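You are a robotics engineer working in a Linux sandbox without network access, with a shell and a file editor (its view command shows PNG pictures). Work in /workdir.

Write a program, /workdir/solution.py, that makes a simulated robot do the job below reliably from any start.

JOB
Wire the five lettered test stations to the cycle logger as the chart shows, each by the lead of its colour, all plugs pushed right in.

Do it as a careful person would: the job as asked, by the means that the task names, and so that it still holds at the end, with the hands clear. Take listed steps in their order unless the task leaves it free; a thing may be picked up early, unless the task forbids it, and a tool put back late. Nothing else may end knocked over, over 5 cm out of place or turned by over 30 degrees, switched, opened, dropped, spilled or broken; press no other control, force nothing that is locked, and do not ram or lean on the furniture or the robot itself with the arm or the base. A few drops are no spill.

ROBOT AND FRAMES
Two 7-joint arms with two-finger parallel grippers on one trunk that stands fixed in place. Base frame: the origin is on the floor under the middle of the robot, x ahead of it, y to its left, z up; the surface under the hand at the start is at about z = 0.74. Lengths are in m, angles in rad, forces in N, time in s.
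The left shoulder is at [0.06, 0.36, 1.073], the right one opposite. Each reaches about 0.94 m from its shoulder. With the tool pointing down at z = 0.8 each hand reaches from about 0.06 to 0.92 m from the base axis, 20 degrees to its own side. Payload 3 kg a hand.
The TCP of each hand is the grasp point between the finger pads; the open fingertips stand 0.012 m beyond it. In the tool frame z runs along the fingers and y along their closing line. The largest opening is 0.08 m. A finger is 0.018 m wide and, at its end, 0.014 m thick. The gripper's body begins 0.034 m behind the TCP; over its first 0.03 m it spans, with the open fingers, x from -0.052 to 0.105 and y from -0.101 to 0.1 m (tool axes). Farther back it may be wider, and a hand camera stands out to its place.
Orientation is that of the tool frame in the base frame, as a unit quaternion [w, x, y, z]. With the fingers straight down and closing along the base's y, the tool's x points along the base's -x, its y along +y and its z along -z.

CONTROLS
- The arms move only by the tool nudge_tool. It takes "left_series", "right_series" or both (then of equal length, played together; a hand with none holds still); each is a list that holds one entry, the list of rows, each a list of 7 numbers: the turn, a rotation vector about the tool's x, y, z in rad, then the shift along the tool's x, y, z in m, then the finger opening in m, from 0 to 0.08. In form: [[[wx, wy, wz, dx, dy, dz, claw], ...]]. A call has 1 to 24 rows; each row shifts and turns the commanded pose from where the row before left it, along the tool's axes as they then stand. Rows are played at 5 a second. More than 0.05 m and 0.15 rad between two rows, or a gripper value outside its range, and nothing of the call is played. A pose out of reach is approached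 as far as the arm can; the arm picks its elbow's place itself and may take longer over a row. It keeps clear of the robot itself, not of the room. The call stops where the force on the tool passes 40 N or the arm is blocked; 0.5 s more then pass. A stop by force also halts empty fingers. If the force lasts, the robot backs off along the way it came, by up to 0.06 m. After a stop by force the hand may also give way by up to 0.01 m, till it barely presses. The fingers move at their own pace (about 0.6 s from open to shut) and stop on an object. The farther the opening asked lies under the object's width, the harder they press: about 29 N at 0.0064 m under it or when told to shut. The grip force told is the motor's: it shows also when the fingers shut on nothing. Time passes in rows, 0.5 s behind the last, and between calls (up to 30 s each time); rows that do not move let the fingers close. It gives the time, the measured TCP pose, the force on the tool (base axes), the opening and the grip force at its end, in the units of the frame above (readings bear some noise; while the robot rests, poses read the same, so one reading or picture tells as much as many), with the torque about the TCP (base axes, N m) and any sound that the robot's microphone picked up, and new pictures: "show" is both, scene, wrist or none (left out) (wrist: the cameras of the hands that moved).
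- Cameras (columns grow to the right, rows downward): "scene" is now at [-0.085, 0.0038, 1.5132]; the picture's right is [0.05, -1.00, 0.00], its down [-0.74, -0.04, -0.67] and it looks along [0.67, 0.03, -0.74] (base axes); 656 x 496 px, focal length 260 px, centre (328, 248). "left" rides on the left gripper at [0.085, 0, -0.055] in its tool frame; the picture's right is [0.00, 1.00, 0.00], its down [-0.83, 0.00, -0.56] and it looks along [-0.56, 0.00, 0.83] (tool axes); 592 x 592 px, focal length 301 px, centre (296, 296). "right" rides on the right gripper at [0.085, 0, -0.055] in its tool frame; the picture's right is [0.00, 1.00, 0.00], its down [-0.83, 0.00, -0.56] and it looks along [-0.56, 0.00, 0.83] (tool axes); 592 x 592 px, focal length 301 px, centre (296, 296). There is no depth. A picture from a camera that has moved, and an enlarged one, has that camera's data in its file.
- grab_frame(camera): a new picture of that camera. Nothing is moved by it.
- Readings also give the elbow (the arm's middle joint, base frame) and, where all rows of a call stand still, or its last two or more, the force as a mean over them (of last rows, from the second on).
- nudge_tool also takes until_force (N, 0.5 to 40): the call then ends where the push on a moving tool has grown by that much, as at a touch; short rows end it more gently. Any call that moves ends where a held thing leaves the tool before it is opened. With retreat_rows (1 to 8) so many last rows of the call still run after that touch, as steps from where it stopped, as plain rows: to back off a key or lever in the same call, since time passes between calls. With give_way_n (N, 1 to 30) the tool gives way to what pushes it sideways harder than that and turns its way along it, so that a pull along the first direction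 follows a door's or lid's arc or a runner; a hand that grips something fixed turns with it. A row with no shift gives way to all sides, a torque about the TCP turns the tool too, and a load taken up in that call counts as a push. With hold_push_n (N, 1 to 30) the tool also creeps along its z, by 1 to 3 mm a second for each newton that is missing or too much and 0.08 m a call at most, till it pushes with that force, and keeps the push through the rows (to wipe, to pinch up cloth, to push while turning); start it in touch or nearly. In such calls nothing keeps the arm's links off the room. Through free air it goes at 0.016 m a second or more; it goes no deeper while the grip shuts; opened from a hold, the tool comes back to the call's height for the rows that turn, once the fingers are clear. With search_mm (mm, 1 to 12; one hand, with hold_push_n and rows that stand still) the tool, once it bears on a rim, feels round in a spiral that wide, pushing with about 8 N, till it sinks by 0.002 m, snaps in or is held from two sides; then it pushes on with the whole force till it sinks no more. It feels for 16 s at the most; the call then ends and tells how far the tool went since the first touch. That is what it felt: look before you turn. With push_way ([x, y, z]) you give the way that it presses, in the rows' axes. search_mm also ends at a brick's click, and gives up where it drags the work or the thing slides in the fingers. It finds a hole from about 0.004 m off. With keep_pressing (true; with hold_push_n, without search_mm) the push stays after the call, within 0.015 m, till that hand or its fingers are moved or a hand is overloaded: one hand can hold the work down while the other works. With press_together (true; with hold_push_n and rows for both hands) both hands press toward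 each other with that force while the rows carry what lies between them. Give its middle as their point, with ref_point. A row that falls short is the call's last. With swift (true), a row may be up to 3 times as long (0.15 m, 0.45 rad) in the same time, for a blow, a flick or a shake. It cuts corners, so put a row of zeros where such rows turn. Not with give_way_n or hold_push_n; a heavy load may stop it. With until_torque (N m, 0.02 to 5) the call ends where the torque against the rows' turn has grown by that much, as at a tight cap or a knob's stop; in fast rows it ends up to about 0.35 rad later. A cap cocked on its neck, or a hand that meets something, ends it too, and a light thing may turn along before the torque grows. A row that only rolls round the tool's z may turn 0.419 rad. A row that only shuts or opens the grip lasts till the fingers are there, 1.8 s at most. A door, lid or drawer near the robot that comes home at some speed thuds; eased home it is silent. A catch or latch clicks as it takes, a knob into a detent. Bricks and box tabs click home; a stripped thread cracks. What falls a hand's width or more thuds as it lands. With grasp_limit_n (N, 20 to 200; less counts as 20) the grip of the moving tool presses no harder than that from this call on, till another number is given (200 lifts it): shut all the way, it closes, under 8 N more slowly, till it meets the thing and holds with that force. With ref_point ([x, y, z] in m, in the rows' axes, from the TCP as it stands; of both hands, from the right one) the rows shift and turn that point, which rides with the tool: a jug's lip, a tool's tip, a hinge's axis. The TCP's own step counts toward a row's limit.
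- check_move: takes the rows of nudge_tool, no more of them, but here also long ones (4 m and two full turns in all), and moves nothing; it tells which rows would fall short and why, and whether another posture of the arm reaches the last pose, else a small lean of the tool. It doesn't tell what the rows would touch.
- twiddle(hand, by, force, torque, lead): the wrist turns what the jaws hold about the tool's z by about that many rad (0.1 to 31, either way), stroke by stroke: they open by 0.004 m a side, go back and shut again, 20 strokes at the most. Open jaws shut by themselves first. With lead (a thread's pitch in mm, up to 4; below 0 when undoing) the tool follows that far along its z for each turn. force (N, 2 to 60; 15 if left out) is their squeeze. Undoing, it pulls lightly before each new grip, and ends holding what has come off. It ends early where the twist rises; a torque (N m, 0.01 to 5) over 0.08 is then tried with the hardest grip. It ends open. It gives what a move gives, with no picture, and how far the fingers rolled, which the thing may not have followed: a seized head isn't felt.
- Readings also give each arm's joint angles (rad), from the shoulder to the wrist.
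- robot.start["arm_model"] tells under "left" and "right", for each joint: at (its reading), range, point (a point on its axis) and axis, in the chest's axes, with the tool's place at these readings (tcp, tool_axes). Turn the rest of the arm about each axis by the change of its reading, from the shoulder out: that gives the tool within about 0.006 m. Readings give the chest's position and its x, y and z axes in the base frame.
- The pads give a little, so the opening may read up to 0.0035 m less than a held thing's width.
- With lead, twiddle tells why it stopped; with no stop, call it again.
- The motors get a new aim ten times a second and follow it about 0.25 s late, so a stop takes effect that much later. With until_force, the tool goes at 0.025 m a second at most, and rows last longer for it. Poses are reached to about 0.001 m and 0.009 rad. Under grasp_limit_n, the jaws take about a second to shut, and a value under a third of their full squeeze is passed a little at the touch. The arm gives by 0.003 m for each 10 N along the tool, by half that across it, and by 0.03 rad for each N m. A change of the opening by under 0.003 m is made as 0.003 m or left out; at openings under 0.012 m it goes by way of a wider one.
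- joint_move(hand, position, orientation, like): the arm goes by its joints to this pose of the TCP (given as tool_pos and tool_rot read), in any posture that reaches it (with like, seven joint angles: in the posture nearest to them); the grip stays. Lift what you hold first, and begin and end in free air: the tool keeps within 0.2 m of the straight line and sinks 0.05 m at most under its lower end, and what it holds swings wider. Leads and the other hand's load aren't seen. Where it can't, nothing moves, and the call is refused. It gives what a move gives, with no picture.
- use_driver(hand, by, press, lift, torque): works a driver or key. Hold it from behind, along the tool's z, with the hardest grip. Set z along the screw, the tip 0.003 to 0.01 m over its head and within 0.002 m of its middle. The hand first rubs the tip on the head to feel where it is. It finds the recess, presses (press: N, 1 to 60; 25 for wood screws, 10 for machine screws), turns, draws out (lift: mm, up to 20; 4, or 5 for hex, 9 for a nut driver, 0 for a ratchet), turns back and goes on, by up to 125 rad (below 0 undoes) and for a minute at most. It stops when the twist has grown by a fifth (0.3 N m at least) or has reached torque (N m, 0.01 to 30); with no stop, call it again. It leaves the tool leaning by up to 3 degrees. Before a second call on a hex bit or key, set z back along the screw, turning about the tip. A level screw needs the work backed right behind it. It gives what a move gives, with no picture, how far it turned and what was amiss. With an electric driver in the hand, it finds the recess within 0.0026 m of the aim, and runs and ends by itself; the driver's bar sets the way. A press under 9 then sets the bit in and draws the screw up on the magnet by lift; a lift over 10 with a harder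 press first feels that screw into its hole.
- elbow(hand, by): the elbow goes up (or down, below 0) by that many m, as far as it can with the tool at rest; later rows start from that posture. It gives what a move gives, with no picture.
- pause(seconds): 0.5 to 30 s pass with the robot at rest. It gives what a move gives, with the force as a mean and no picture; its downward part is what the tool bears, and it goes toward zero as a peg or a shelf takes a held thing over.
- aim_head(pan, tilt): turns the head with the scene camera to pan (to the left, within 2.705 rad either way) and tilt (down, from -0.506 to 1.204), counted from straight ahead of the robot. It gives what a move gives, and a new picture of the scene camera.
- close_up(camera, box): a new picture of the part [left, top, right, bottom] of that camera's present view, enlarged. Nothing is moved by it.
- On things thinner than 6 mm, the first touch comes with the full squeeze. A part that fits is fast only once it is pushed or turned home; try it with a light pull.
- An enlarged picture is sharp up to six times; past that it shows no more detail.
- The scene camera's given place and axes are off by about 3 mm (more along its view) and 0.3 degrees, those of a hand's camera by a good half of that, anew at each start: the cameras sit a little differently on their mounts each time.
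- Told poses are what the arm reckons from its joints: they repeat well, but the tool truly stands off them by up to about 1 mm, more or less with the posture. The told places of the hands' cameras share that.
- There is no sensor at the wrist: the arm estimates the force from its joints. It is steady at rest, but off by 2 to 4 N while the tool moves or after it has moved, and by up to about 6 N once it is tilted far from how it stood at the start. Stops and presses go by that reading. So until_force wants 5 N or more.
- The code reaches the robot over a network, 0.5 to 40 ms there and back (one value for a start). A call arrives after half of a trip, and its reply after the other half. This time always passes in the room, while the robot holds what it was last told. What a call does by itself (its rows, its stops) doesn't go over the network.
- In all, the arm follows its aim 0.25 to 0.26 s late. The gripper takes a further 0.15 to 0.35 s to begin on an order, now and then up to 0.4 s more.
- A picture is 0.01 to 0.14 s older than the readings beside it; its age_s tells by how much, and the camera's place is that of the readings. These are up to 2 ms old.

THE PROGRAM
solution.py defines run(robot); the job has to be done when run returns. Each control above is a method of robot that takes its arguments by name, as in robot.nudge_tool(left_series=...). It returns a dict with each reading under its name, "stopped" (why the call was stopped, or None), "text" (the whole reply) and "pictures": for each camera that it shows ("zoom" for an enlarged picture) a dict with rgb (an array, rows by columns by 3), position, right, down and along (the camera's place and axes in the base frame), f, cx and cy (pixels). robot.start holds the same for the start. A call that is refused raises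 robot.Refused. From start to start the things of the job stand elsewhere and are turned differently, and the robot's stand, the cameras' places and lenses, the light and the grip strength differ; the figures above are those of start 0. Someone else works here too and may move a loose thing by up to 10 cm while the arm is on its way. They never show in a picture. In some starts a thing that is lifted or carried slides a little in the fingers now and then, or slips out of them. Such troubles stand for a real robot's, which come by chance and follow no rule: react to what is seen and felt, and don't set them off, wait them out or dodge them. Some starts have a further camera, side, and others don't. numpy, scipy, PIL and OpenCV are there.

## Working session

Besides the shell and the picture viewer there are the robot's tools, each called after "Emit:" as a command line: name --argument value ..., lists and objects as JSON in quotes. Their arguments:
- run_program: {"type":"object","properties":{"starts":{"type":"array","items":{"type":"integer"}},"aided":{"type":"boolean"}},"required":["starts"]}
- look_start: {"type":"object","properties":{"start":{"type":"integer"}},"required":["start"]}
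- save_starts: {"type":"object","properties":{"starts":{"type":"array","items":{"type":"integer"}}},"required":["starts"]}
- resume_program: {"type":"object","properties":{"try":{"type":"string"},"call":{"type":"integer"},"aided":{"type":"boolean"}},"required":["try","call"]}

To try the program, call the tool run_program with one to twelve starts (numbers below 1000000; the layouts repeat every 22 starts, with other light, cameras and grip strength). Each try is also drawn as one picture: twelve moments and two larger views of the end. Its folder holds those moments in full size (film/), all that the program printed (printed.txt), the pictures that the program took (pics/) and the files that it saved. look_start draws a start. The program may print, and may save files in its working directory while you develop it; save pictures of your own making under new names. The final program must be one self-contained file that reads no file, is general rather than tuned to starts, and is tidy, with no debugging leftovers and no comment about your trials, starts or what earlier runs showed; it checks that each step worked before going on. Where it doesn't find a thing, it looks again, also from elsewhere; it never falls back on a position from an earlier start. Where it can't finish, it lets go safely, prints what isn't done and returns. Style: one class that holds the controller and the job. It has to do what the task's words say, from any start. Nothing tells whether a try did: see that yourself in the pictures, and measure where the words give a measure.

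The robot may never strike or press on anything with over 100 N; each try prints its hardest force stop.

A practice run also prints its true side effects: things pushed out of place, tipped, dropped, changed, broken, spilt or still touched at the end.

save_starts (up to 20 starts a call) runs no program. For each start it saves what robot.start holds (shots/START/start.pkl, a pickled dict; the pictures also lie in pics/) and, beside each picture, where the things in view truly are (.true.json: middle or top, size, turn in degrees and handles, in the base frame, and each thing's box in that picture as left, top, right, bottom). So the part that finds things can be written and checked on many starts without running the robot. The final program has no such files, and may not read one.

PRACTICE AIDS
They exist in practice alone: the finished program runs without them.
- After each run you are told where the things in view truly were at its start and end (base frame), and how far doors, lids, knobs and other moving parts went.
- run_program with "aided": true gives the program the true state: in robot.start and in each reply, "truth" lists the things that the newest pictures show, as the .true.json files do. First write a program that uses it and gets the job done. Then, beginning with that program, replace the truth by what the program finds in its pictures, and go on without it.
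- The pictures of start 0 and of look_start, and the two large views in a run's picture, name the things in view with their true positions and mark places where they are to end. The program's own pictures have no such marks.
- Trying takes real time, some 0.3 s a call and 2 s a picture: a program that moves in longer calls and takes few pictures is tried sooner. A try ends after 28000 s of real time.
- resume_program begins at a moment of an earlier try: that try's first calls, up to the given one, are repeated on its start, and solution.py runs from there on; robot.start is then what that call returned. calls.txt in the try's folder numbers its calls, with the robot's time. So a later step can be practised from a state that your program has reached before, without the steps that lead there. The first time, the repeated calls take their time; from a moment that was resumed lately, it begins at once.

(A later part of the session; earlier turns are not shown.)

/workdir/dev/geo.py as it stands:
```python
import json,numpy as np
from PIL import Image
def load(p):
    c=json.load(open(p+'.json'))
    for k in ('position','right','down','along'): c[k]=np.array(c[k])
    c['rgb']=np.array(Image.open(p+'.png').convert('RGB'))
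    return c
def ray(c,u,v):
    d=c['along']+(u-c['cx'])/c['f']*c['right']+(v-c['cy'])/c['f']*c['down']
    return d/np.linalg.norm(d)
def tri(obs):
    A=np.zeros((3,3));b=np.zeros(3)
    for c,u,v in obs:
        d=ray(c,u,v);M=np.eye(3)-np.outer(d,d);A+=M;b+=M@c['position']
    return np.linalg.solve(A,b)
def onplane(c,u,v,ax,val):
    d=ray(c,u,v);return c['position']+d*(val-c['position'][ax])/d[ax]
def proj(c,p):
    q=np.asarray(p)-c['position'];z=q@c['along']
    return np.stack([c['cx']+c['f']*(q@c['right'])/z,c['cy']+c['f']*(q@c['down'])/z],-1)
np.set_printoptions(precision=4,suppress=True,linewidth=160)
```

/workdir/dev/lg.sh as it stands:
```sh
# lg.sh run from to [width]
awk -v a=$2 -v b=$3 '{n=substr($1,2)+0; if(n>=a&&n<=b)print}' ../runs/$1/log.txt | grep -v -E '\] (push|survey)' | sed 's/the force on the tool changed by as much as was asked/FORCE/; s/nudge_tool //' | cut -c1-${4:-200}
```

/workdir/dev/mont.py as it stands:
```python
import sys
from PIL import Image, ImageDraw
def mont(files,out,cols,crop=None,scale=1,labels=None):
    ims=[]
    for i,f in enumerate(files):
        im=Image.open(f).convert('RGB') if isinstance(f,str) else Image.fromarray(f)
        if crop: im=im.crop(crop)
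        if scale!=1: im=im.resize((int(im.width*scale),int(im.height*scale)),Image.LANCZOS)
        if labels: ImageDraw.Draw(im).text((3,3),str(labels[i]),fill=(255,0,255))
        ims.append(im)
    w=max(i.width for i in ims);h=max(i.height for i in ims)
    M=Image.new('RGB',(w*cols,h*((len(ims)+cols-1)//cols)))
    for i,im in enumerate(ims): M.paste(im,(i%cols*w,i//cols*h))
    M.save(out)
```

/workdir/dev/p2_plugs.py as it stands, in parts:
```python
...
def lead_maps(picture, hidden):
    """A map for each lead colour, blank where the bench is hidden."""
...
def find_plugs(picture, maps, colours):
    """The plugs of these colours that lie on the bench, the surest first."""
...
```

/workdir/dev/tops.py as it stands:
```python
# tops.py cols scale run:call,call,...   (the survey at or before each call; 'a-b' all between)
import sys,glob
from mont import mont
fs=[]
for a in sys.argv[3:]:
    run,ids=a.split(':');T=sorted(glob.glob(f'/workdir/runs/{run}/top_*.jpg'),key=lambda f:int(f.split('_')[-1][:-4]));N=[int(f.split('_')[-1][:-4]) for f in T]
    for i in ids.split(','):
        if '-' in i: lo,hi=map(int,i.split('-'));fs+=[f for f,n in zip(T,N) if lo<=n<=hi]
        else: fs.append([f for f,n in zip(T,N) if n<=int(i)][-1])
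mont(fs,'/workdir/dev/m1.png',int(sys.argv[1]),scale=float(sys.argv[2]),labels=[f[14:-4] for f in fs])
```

View /workdir/dev/m1.png

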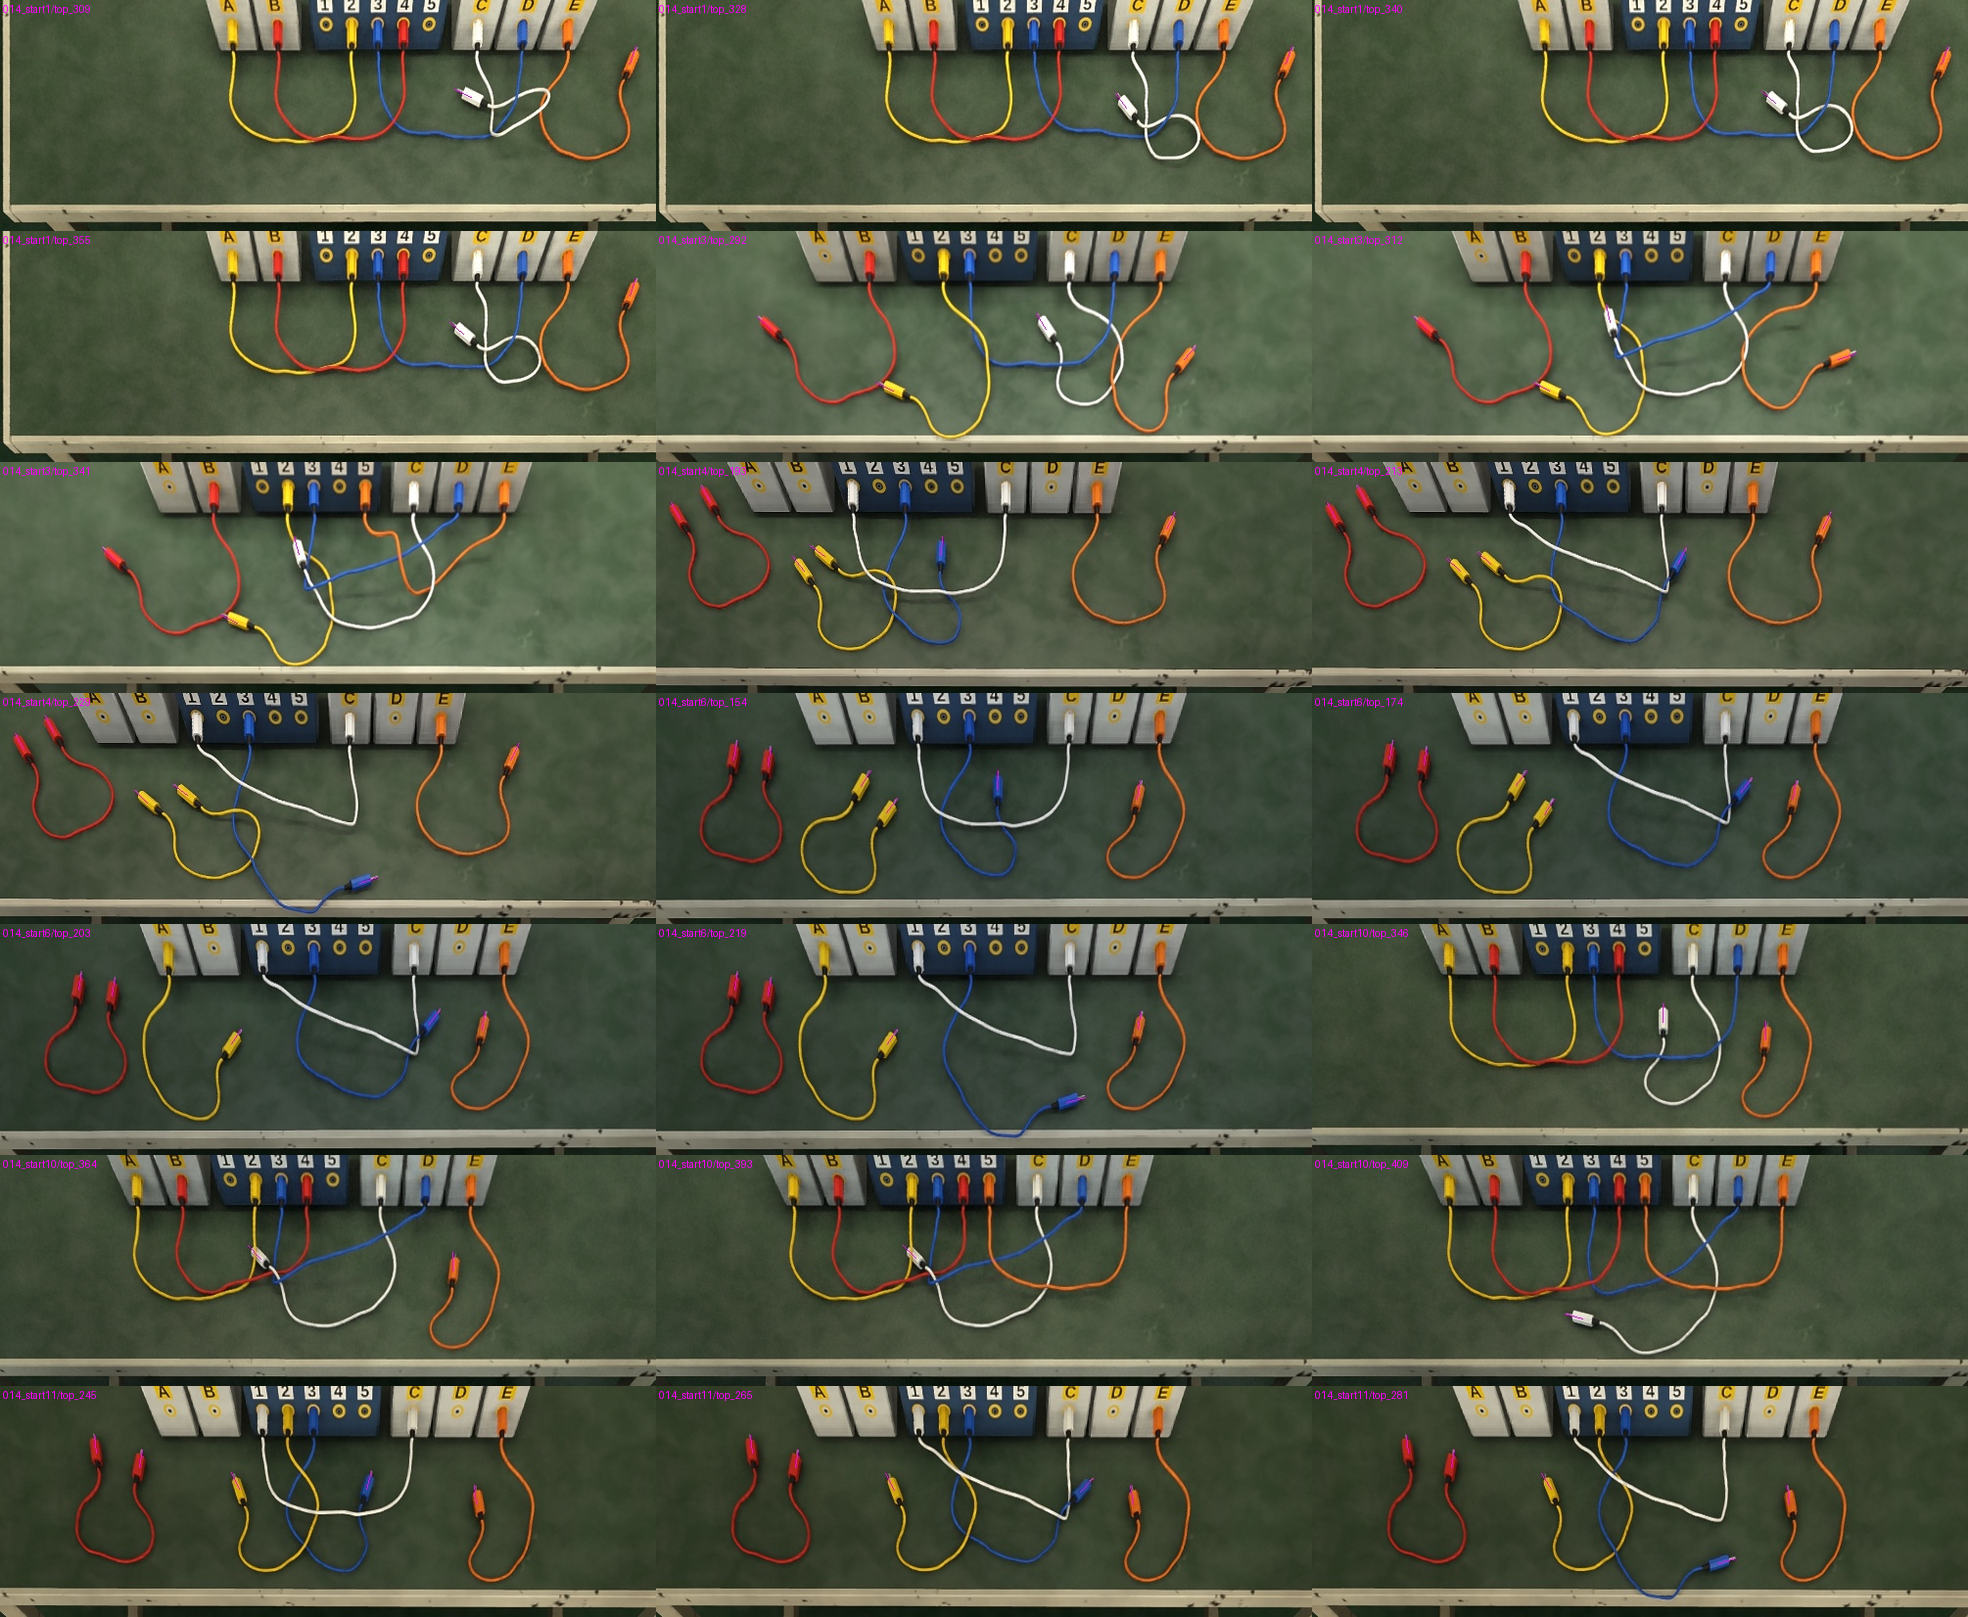

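```bash
cd /workdir/dev && python tops.py 3 0.98 014_start1:0-200 014_start4:245-500; grep -E 'result|plan' ../runs/014_start1/log.txt | head -14 | cut -c1-150; bash lg.sh 014_start4 206 500 190 | grep -v -E 'down|plan|line|touch|before' | head -70
```

```text
[19] plan 5.2 oL>E bR>(-0.06) bL>3 yL>A wL>(-0.11) wR>C wL>1 yR>2 bR>D oR>5 rR>(0.14) rL>B rR>4
[41] result right orange 9 True
[47] plan 5.17 bR>(-0.06) wL>(-0.12) wR>C yL>A bL>3 wL>1 bR>D oR>5 yR>2 rR>(0.14) rL>B rR>4
[60] result right blue [ 0.6404 -0.0987  0.7821] True
[66] plan 4.16 bL>3 wL>(-0.12) wR>C wL>1 bR>D yL>A oR>5 yR>2 rR>(0.14) rL>B rR>4
[89] result right blue 4 True
[95] plan 4.15 wL>(-0.12) wR>C bR>D wL>1 oR>5 yL>A yR>2 rR>(0.14) rL>B rR>4
[108] result right white [ 0.6399 -0.1491  0.7821] True
[114] plan 3.14 wR>C bR>D wL>1 oR>5 yL>A yR>2 rR>(0.14) rL>B rR>4
[136] result right white 7 True
[142] plan 3.1 bR>D wL>1 oR>5 yL>A yR>2 rR>(0.14) rL>B rR>4
[165] result right blue 8 True
[171] plan 10.26 yL>A yR>2 rR>(0.14) rL>B rR>4 wR>1 oR>5
[195] result left yellow 0 True
[206] result right blue 8 False
[210] fly [ 0.0021 -0.0032  0.0073] right
[215] blocked 4.28
[215] grasp blue(0.634,-0.017,-27|0.90,0.9,1.0) cost 1.18 behind 0.075 yaw -10 tilt 0
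[221] grip 0.0027 27.0 [-0.0004  0.      0.0015] [-0.9 -0.6  1.1]
[221] tow 0.4157559034869815 [-0.11    0.0003  0.005 ] -0.17082362019806305
[223] result right blue 8 True
[231] blocked None
[231] grasp blue(0.490,-0.009,-71|0.91,0.9,1.0) cost 8.17 behind 0.075 yaw 105 tilt 0
[237] grip 0.003 26.9 [-0.0008  0.0004  0.0003] [0.4 1.  1.3]
[237] tow 3.2488690511881537 [-0.0386  0.0105  0.005 ] 164.82917637980188
[239] result right blue 8 True
[244] fly [ 0.0016 -0.0008 -0.0034] right
[249] grasp orange(0.692,-0.250,-22|0.76,1.0,1.0) cost 0.71 behind 0.005 yaw -7 tilt 18
[254] grip 0.0132 26.7 [-0.0018 -0.0007  0.0007] [-1.7  0.6 -0.4]
[270] result right orange 6 True
[278] grasp yellow(0.622,0.334,50|0.85,1.0,1.0) cost 0.70 behind 0.005 yaw 65 tilt 18
[283] grip 0.0132 27.2 [ 0.0002 -0.0012  0.0011] [-0.7  0.8  1.9]
[299] result left yellow 0 True
[307] blocked False
[307] grasp red(0.735,0.486,29|0.94,0.9,1.0) cost 2.44 behind 0.005 yaw -109 tilt 18
[307] result left red None False
[314] blocked False
[314] grasp red(0.736,0.487,29|0.93,0.9,1.0) cost 2.40 behind 0.005 yaw -109 tilt 18
[314] result left red None False
[321] blocked False
[321] grasp red(0.736,0.487,30|0.91,0.9,1.0) cost 2.46 behind 0.135 yaw 19 tilt 0
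[324] result left red None False
[332] blocked False
[332] grasp red(0.735,0.487,31|0.91,0.9,1.0) cost 2.71 behind 0.175 yaw -30 tilt 0
[338] grip 0.0032 27.2 [-0.      0.0002  0.0018] [0.  0.2 1.4]
[338] tow 3.0530961508374386 [-0.0001 -0.04    0.005 ] 89.8291763798019
[340] result left red None True
[348] blocked False
[348] grasp red(0.681,0.490,50|0.83,1.0,1.0) cost 1.54 behind 0.005 yaw -100 tilt 0
[348] result left red None False
[355] blocked False
[355] grasp red(0.681,0.490,51|0.84,1.0,1.0) cost 1.82 behind 0.005 yaw -87 tilt 0
[360] grip 0.0133 26.8 [ 0.     -0.0002  0.0016] [-0.4  1.3  1.1]
[360] tow 3.316481735736739 [0.0002 0.06   0.005 ] 89.82917637980188
[363] result left red None True
[367] posture [0.752, -0.445, -0.916, 2.402, -0.4, 1.058, 0.086] [-0.052, -0.267, -0.166, 2.417, -0.052, 0.988, -0.185]
[372] blocked False
[372] grasp red(0.617,0.530,-180|0.83,0.9,1.0) cost 0.48 behind 0.014 yaw 0 tilt 0
[377] grip 0.0132 26.7 [-0.0001 -0.0006  0.0015] [1.  0.8 1.8]
[377] tow 2.3322380350146483 [-0.0398  0.0694  0.005 ] 119.82917637980192
[379] result left red None True
[383] posture [0.468, -0.333, -0.663, 2.407, -0.237, 1.014, -0.044] [-0.052, -0.267, -0.166, 2.417, -0.052, 0.988, -0.185]
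[388] blocked False
[388] grasp yellow(0.676,0.286,39|0.79,1.0,1.0) cost 3.24 behind 0.175 yaw -61 tilt 0
[394] grip 0.0025 27.4 [-0.0005 -0.0014  0.0006] [-1.7  0.2  4.2]
[394] tow 2.981799740979961 [-0.1063 -0.0282  0.005 ] 14.829176379801869
[396] result left yellow None False
[399]   .. stopped in row 2 (left hand): the force on the tool passed its limit at 44 N (the readings are from after the stop); the commanded pose is now the measured one [] [('left', [0.541
[400]   .. stopped in row 4 (left hand): the force on the tool passed its limit at 49 N (the readings are from after the stop); the commanded pose is now the measured one [] [('left', [0.535
[400] fly [ 0.0354 -0.1268 -0.0989] left
[401]   .. stopped in row 3 (left hand): the force on the tool passed its limit at 50 N (the readings are from after the stop); the commanded pose is now the measured one [] [('left', [0.537
[401] fly [ 0.0377 -0.1003 -0.0926] left
[402]   .. stopped in row 3 (left hand): the force on the tool passed its limit at 49 N (the readings are from after the stop); the commanded pose is now the measured one [] [('left', [0.539
[402] fly [ 0.0395 -0.0858 -0.0899] left
[405] fly [-0.0001 -0.0028  0.0022] left
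[406] blocked None
[406] grasp yellow(0.541,0.454,-172|0.60,1.0,0.2) cost 0.14 behind 0.005 yaw 8 tilt 0
[410] result left yellow None False
[414] fly [-0.0023  0.0029  0.0066] left
[419] blocked 0.0
[419] grasp yellow(0.646,0.462,-27|0.77,1.0,1.0) cost 0.77 behind 0.045 yaw -16 tilt 0
[425] grip 0.0029 27.0 [0.0008 0.0002 0.002 ] [1.1 0.7 0.9]
[425] tow 0.2561765130250556 [-0.04    0.0001  0.005 ] -0.17082362019816813
[427] result left yellow 3 True
```

View /workdir/dev/m1.png

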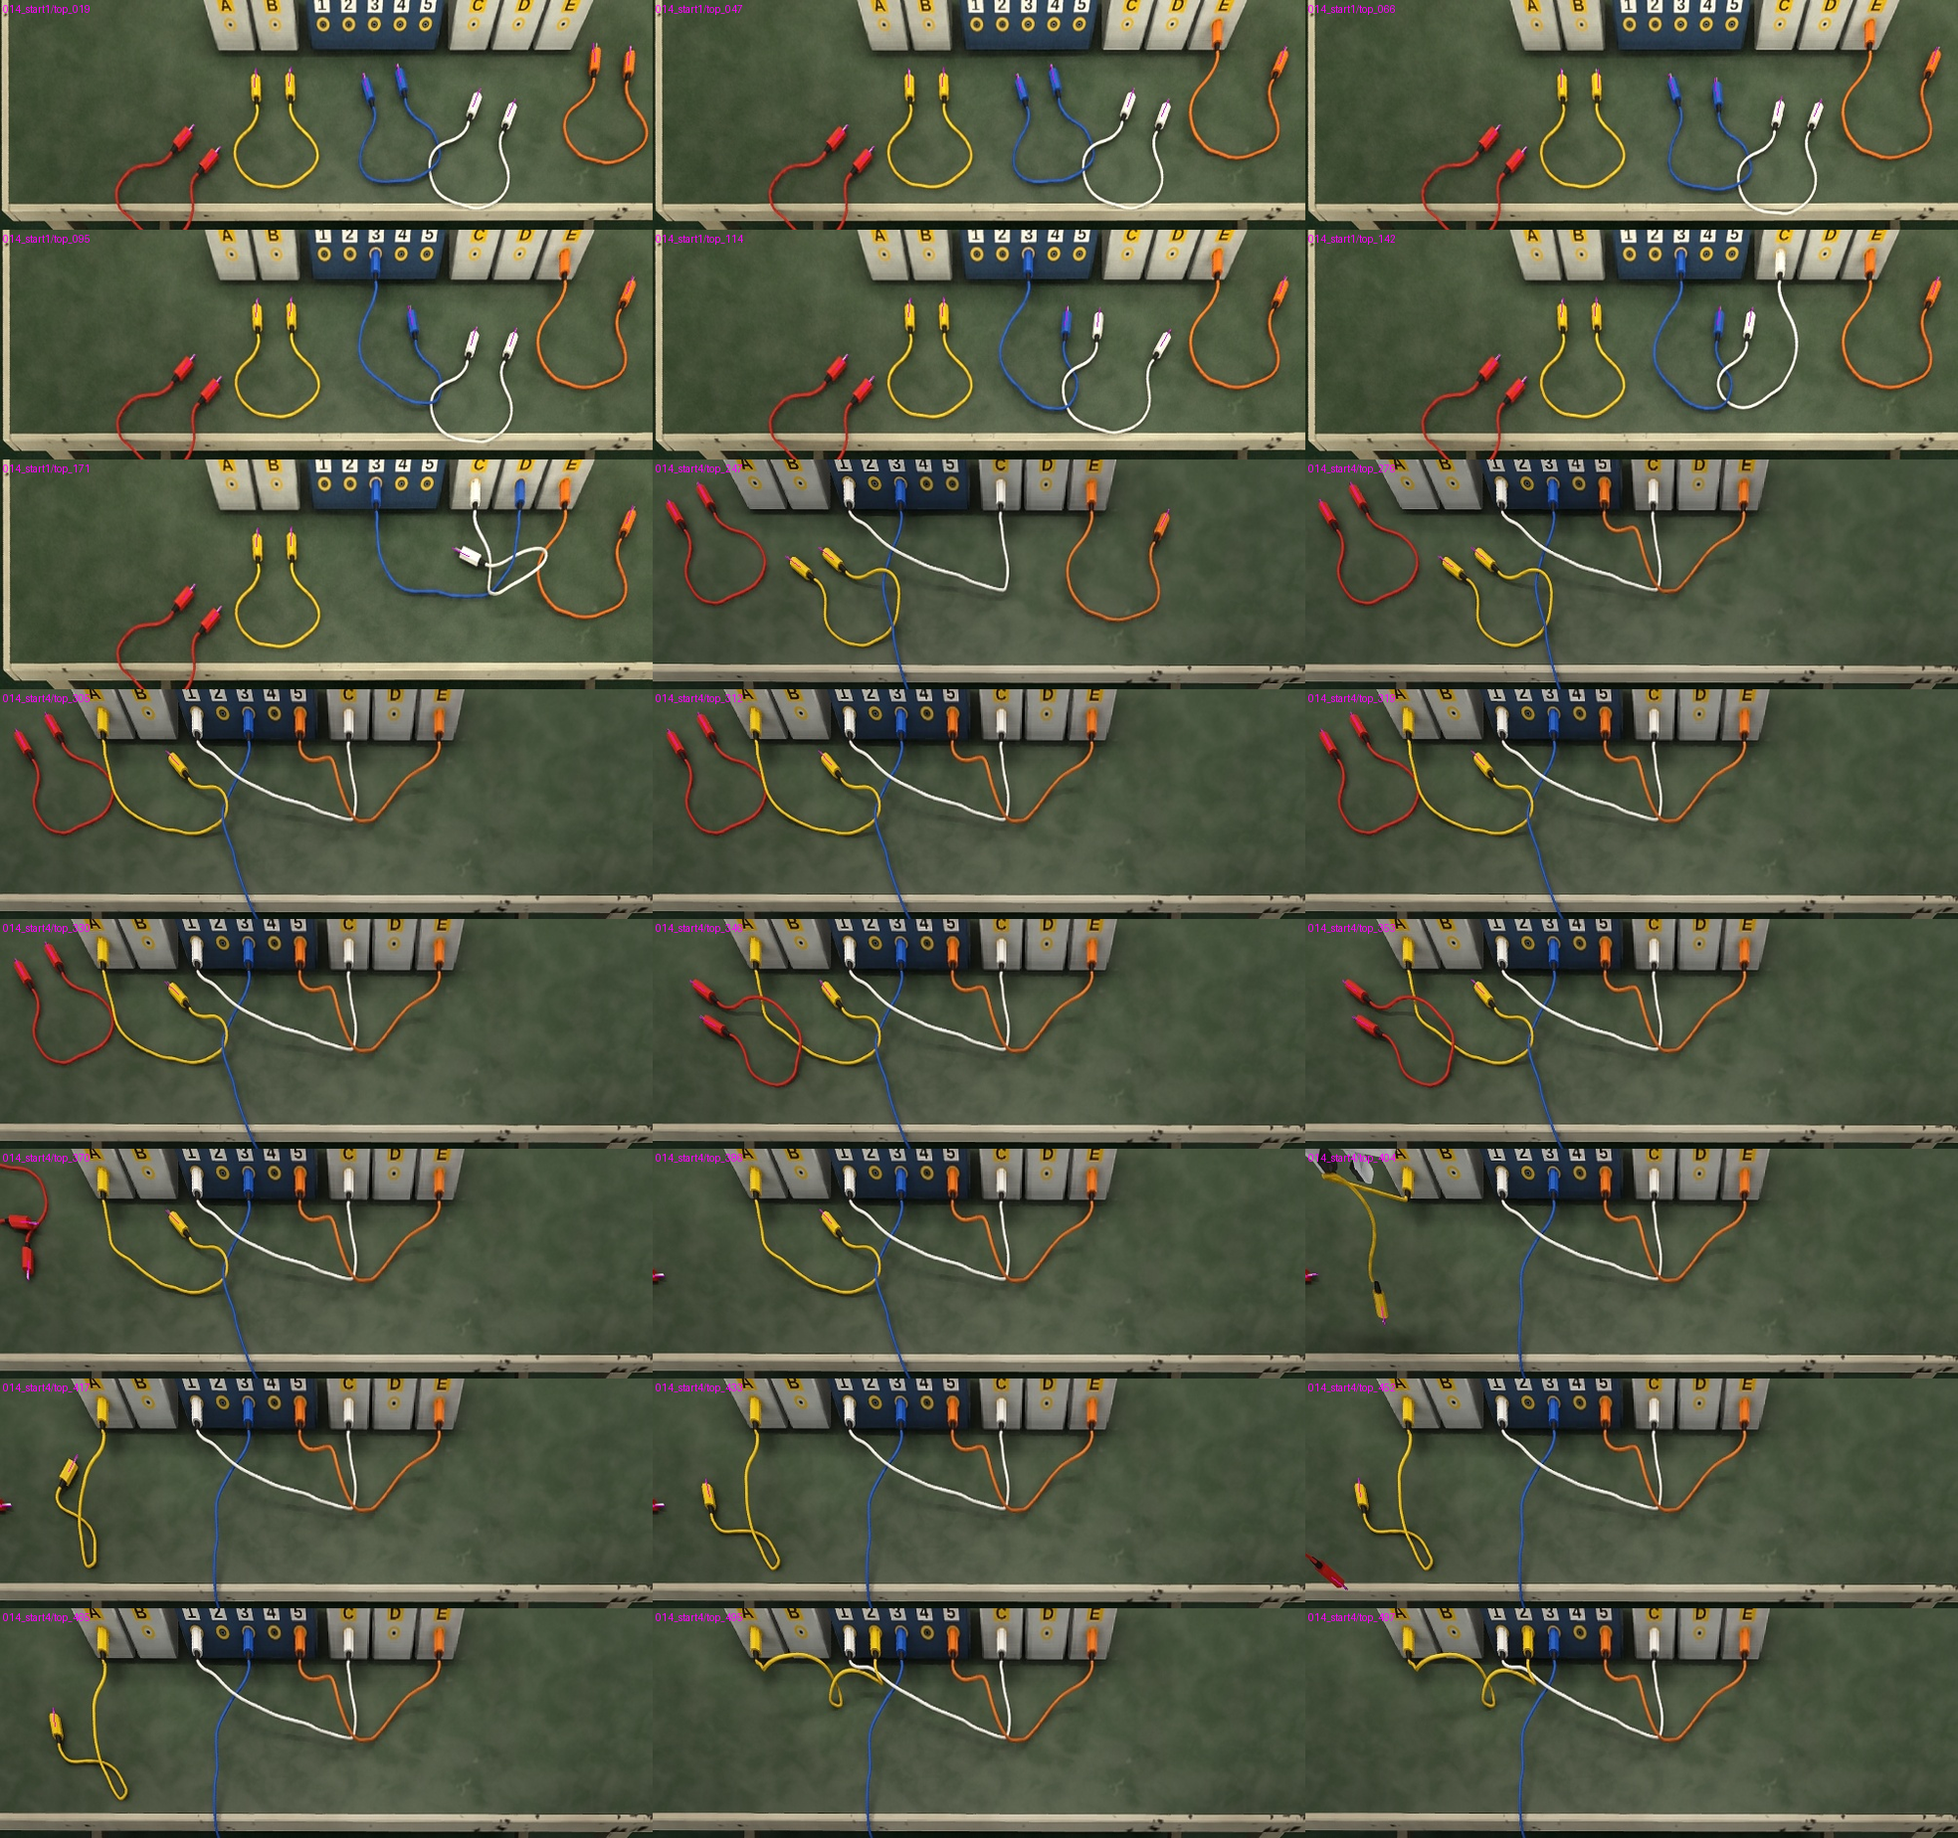

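```bash
cd /workdir/dev && grep -c 'left the tool' ../runs/01[24]*/log.txt | tr '\n' ' '; echo; grep -H 'blocked None' ../runs/014*/log.txt | cut -c9-60 | tr '\n' ' '; python - <<'E'
from mont import mont
import glob,re
fs=[]
for l in glob.glob('/workdir/runs/014*/log.txt'):
    ns=re.findall(r'\[(\d+)\] blocked None',open(l).read())
    for n in ns[:3]: fs+=glob.glob(l[:-7]+f'grasp_{int(n):03d}.jpg')
mont(fs[:12],'m1.png',4,scale=.75,labels=[f[14:] for f in fs])
E
```

```text
../runs/012_start1/log.txt:0 ../runs/012_start10/log.txt:0 ../runs/012_start11/log.txt:0 ../runs/012_start2/log.txt:0 ../runs/012_start3/log.txt:0 ../runs/012_start4/log.txt:0 ../runs/012_start5/log.txt:0 ../runs/012_start6/log.txt:0 ../runs/012_start7/log.txt:0 ../runs/012_start8/log.txt:1 ../runs/012_start9/log.txt:0 ../runs/014_start1/log.txt:0 ../runs/014_start10/log.txt:0 ../runs/014_start11/log.txt:0 ../runs/014_start3/log.txt:0 ../runs/014_start4/log.txt:0 ../runs/014_start6/log.txt:0 ../runs/014_start8/log.txt:0 ../runs/014_start9/log.txt:0 
014_start3/log.txt:[576] blocked None 014_start3/log.txt:[609] blocked None 014_start4/log.txt:[119] blocked None 014_start4/log.txt:[231] blocked None 014_start4/log.txt:[406] blocked None 014_start4/log.txt:[454] blocked None 014_start9/log.txt:[466] blocked None 
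```

View /workdir/dev/m1.png

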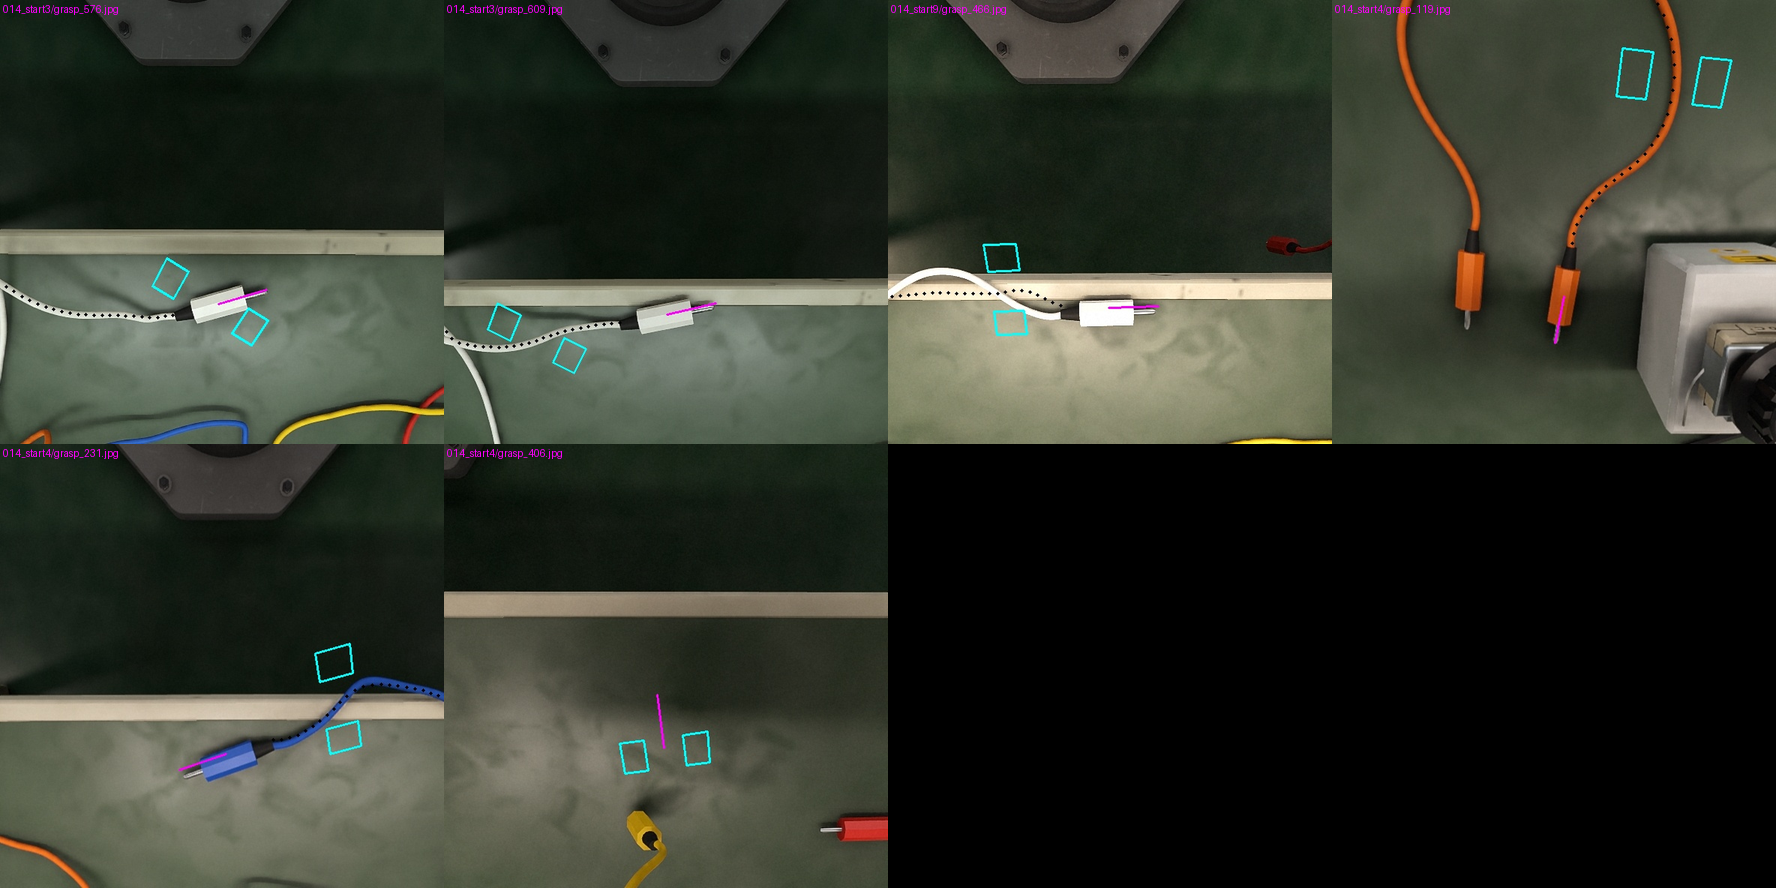

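```bash
cd /workdir/dev && cat > t_map.py <<'E'
from geo import load
from mont import mont
import glob,sys
exec(open('p0_head.py').read()+open('p1_vision.py').read()+open('p2_plugs.py').read())
ims=[]
for run,n,col in [('014_start3',576,'white'),('014_start3',609,'white'),('014_start9',466,'white'),('014_start4',231,'blue'),('014_start4',119,'orange'),('014_start9',18,'yellow')]:
    f=sorted(f for f in glob.glob(f'../runs/{run}/pics/*_zoom.json') if int(f.split('/')[-1][:3])<=n)[-1][:-5]
    c=load(f);maps=lead_maps(c,0)
    P=find_plugs(c,maps,[col]);print(f,[(p['centre'].round(3),round(np.degrees(p['yaw'])),round(p['quality'],2),round(p['boot'],2),round(p['cord'],2)) for p in P])
    ims+=[c['rgb'],(np.dstack([maps[col]]*3)*255).astype(np.uint8)]
mont(ims,'m1.png',6,scale=.55)
E
python t_map.py; bash lg.sh 014_start4 112 130
```

```text
../runs/014_start3/pics/569_zoom [(array([0.587, 0.11 , 0.747]), 80, np.float64(0.99), np.float32(1.0), np.float32(1.0))]
../runs/014_start3/pics/596_zoom [(array([0.587, 0.115, 0.747]), 70, np.float64(0.94), np.float32(1.0), np.float32(1.0))]
../runs/014_start9/pics/463_zoom [(array([0.615, 0.098, 0.747]), 62, np.float64(0.72), np.float32(0.96), np.float32(1.0))]
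../runs/014_start4/pics/230_zoom [(array([0.648, 0.115, 0.747]), -2, np.float64(0.91), np.float32(1.0), np.float32(1.0)), (array([0.718, 0.167, 0.747]), 92, np.float64(0.53), np.float32(0.89), np.float32(0.82))]
../runs/014_start4/pics/113_zoom []
../runs/014_start9/pics/018_zoom []
[117] plan 5.59 oL>E wL>1 bR>D yR>2 yL>A rR>B rL>4 oR>5
[119] blocked None
[119] grasp orange(0.751,-0.211,-11|0.73,1.0,1.0) cost 1.80 behind 0.125 yaw -5 tilt 0
[123] down [ 0.0003 -0.0002  0.0005] [-0.7  2.2  2.1] [0.38, 0.73, -0.045, 1.902, 0.061, 0.513, 0.387]
[125] grip 0.0029 26.5 [ 0.0002 -0.0003  0.0005] [-0.4  2.5  0.3]
[125] tow 0.6907371417854211 [-0.11    0.0003  0.005 ] -0.17082362019811326
[127] result right orange 9 True
```

View /workdir/dev/m1.png

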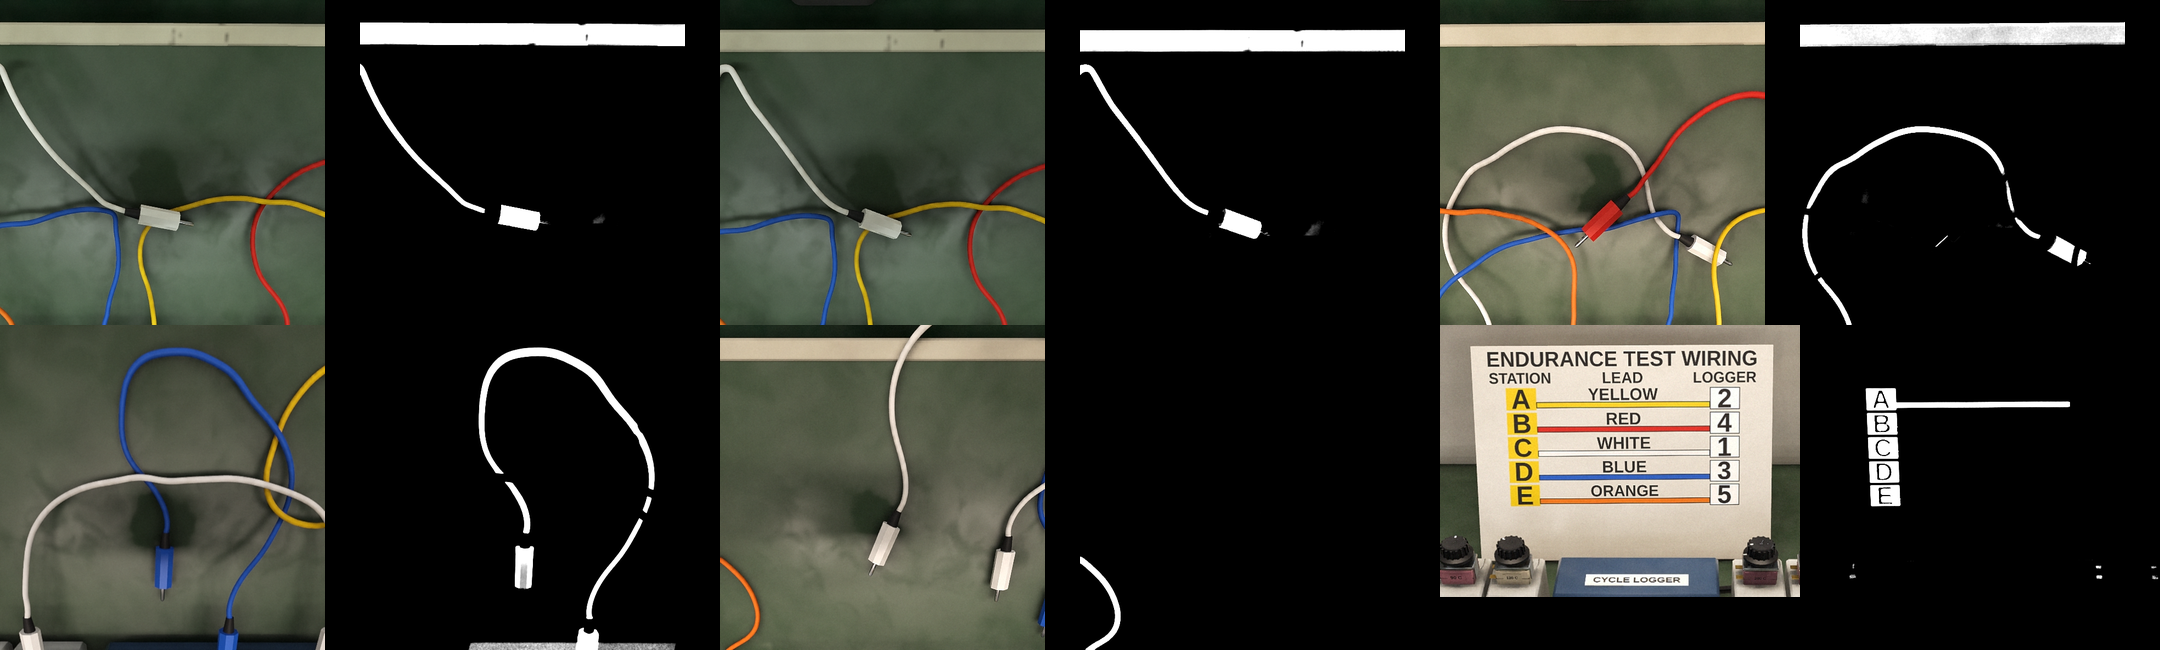

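```bash
cd /workdir/dev && cat >> geo.py <<'E'
def pic_for(jpg):
    import glob,cv2
    a=cv2.resize(cv2.imread(jpg),(24,24),interpolation=cv2.INTER_AREA).astype(float);n=int(jpg.split('_')[-1][:-4])
    fs=[f for f in glob.glob(jpg.rsplit('/',1)[0]+'/pics/*_zoom.png') if n-5<=int(f.split('/')[-1][:3])<=n*1.25+10]
    return min(fs,key=lambda f:np.abs(cv2.resize(cv2.imread(f),(24,24),interpolation=cv2.INTER_AREA)-a).mean())[:-4]
E
sed -i "s/^from geo import load/from geo import load,pic_for/; s/    f=sorted(f for.*/    f=pic_for(f'..\/runs\/{run}\/grasp_{n:03d}.jpg')/; s/,('014_start9',18,'yellow')//" t_map.py; python t_map.py
```

```text
../runs/014_start3/pics/630_zoom [(array([0.501, 0.056, 0.747]), 107, np.float64(0.95), np.float32(1.0), np.float32(1.0)), (array([0.591, 0.132, 0.747]), -90, np.float64(0.54), np.float32(0.0), np.float32(0.97))]
../runs/014_start3/pics/664_zoom []
../runs/014_start9/pics/518_zoom []
../runs/014_start4/pics/269_zoom []
../runs/014_start4/pics/145_zoom [(array([ 0.74 , -0.267,  0.747]), -10, np.float64(0.75), np.float32(1.0), np.float32(1.0)), (array([ 0.75 , -0.21 ,  0.747]), -10, np.float64(0.72), np.float32(1.0), np.float32(1.0))]
```

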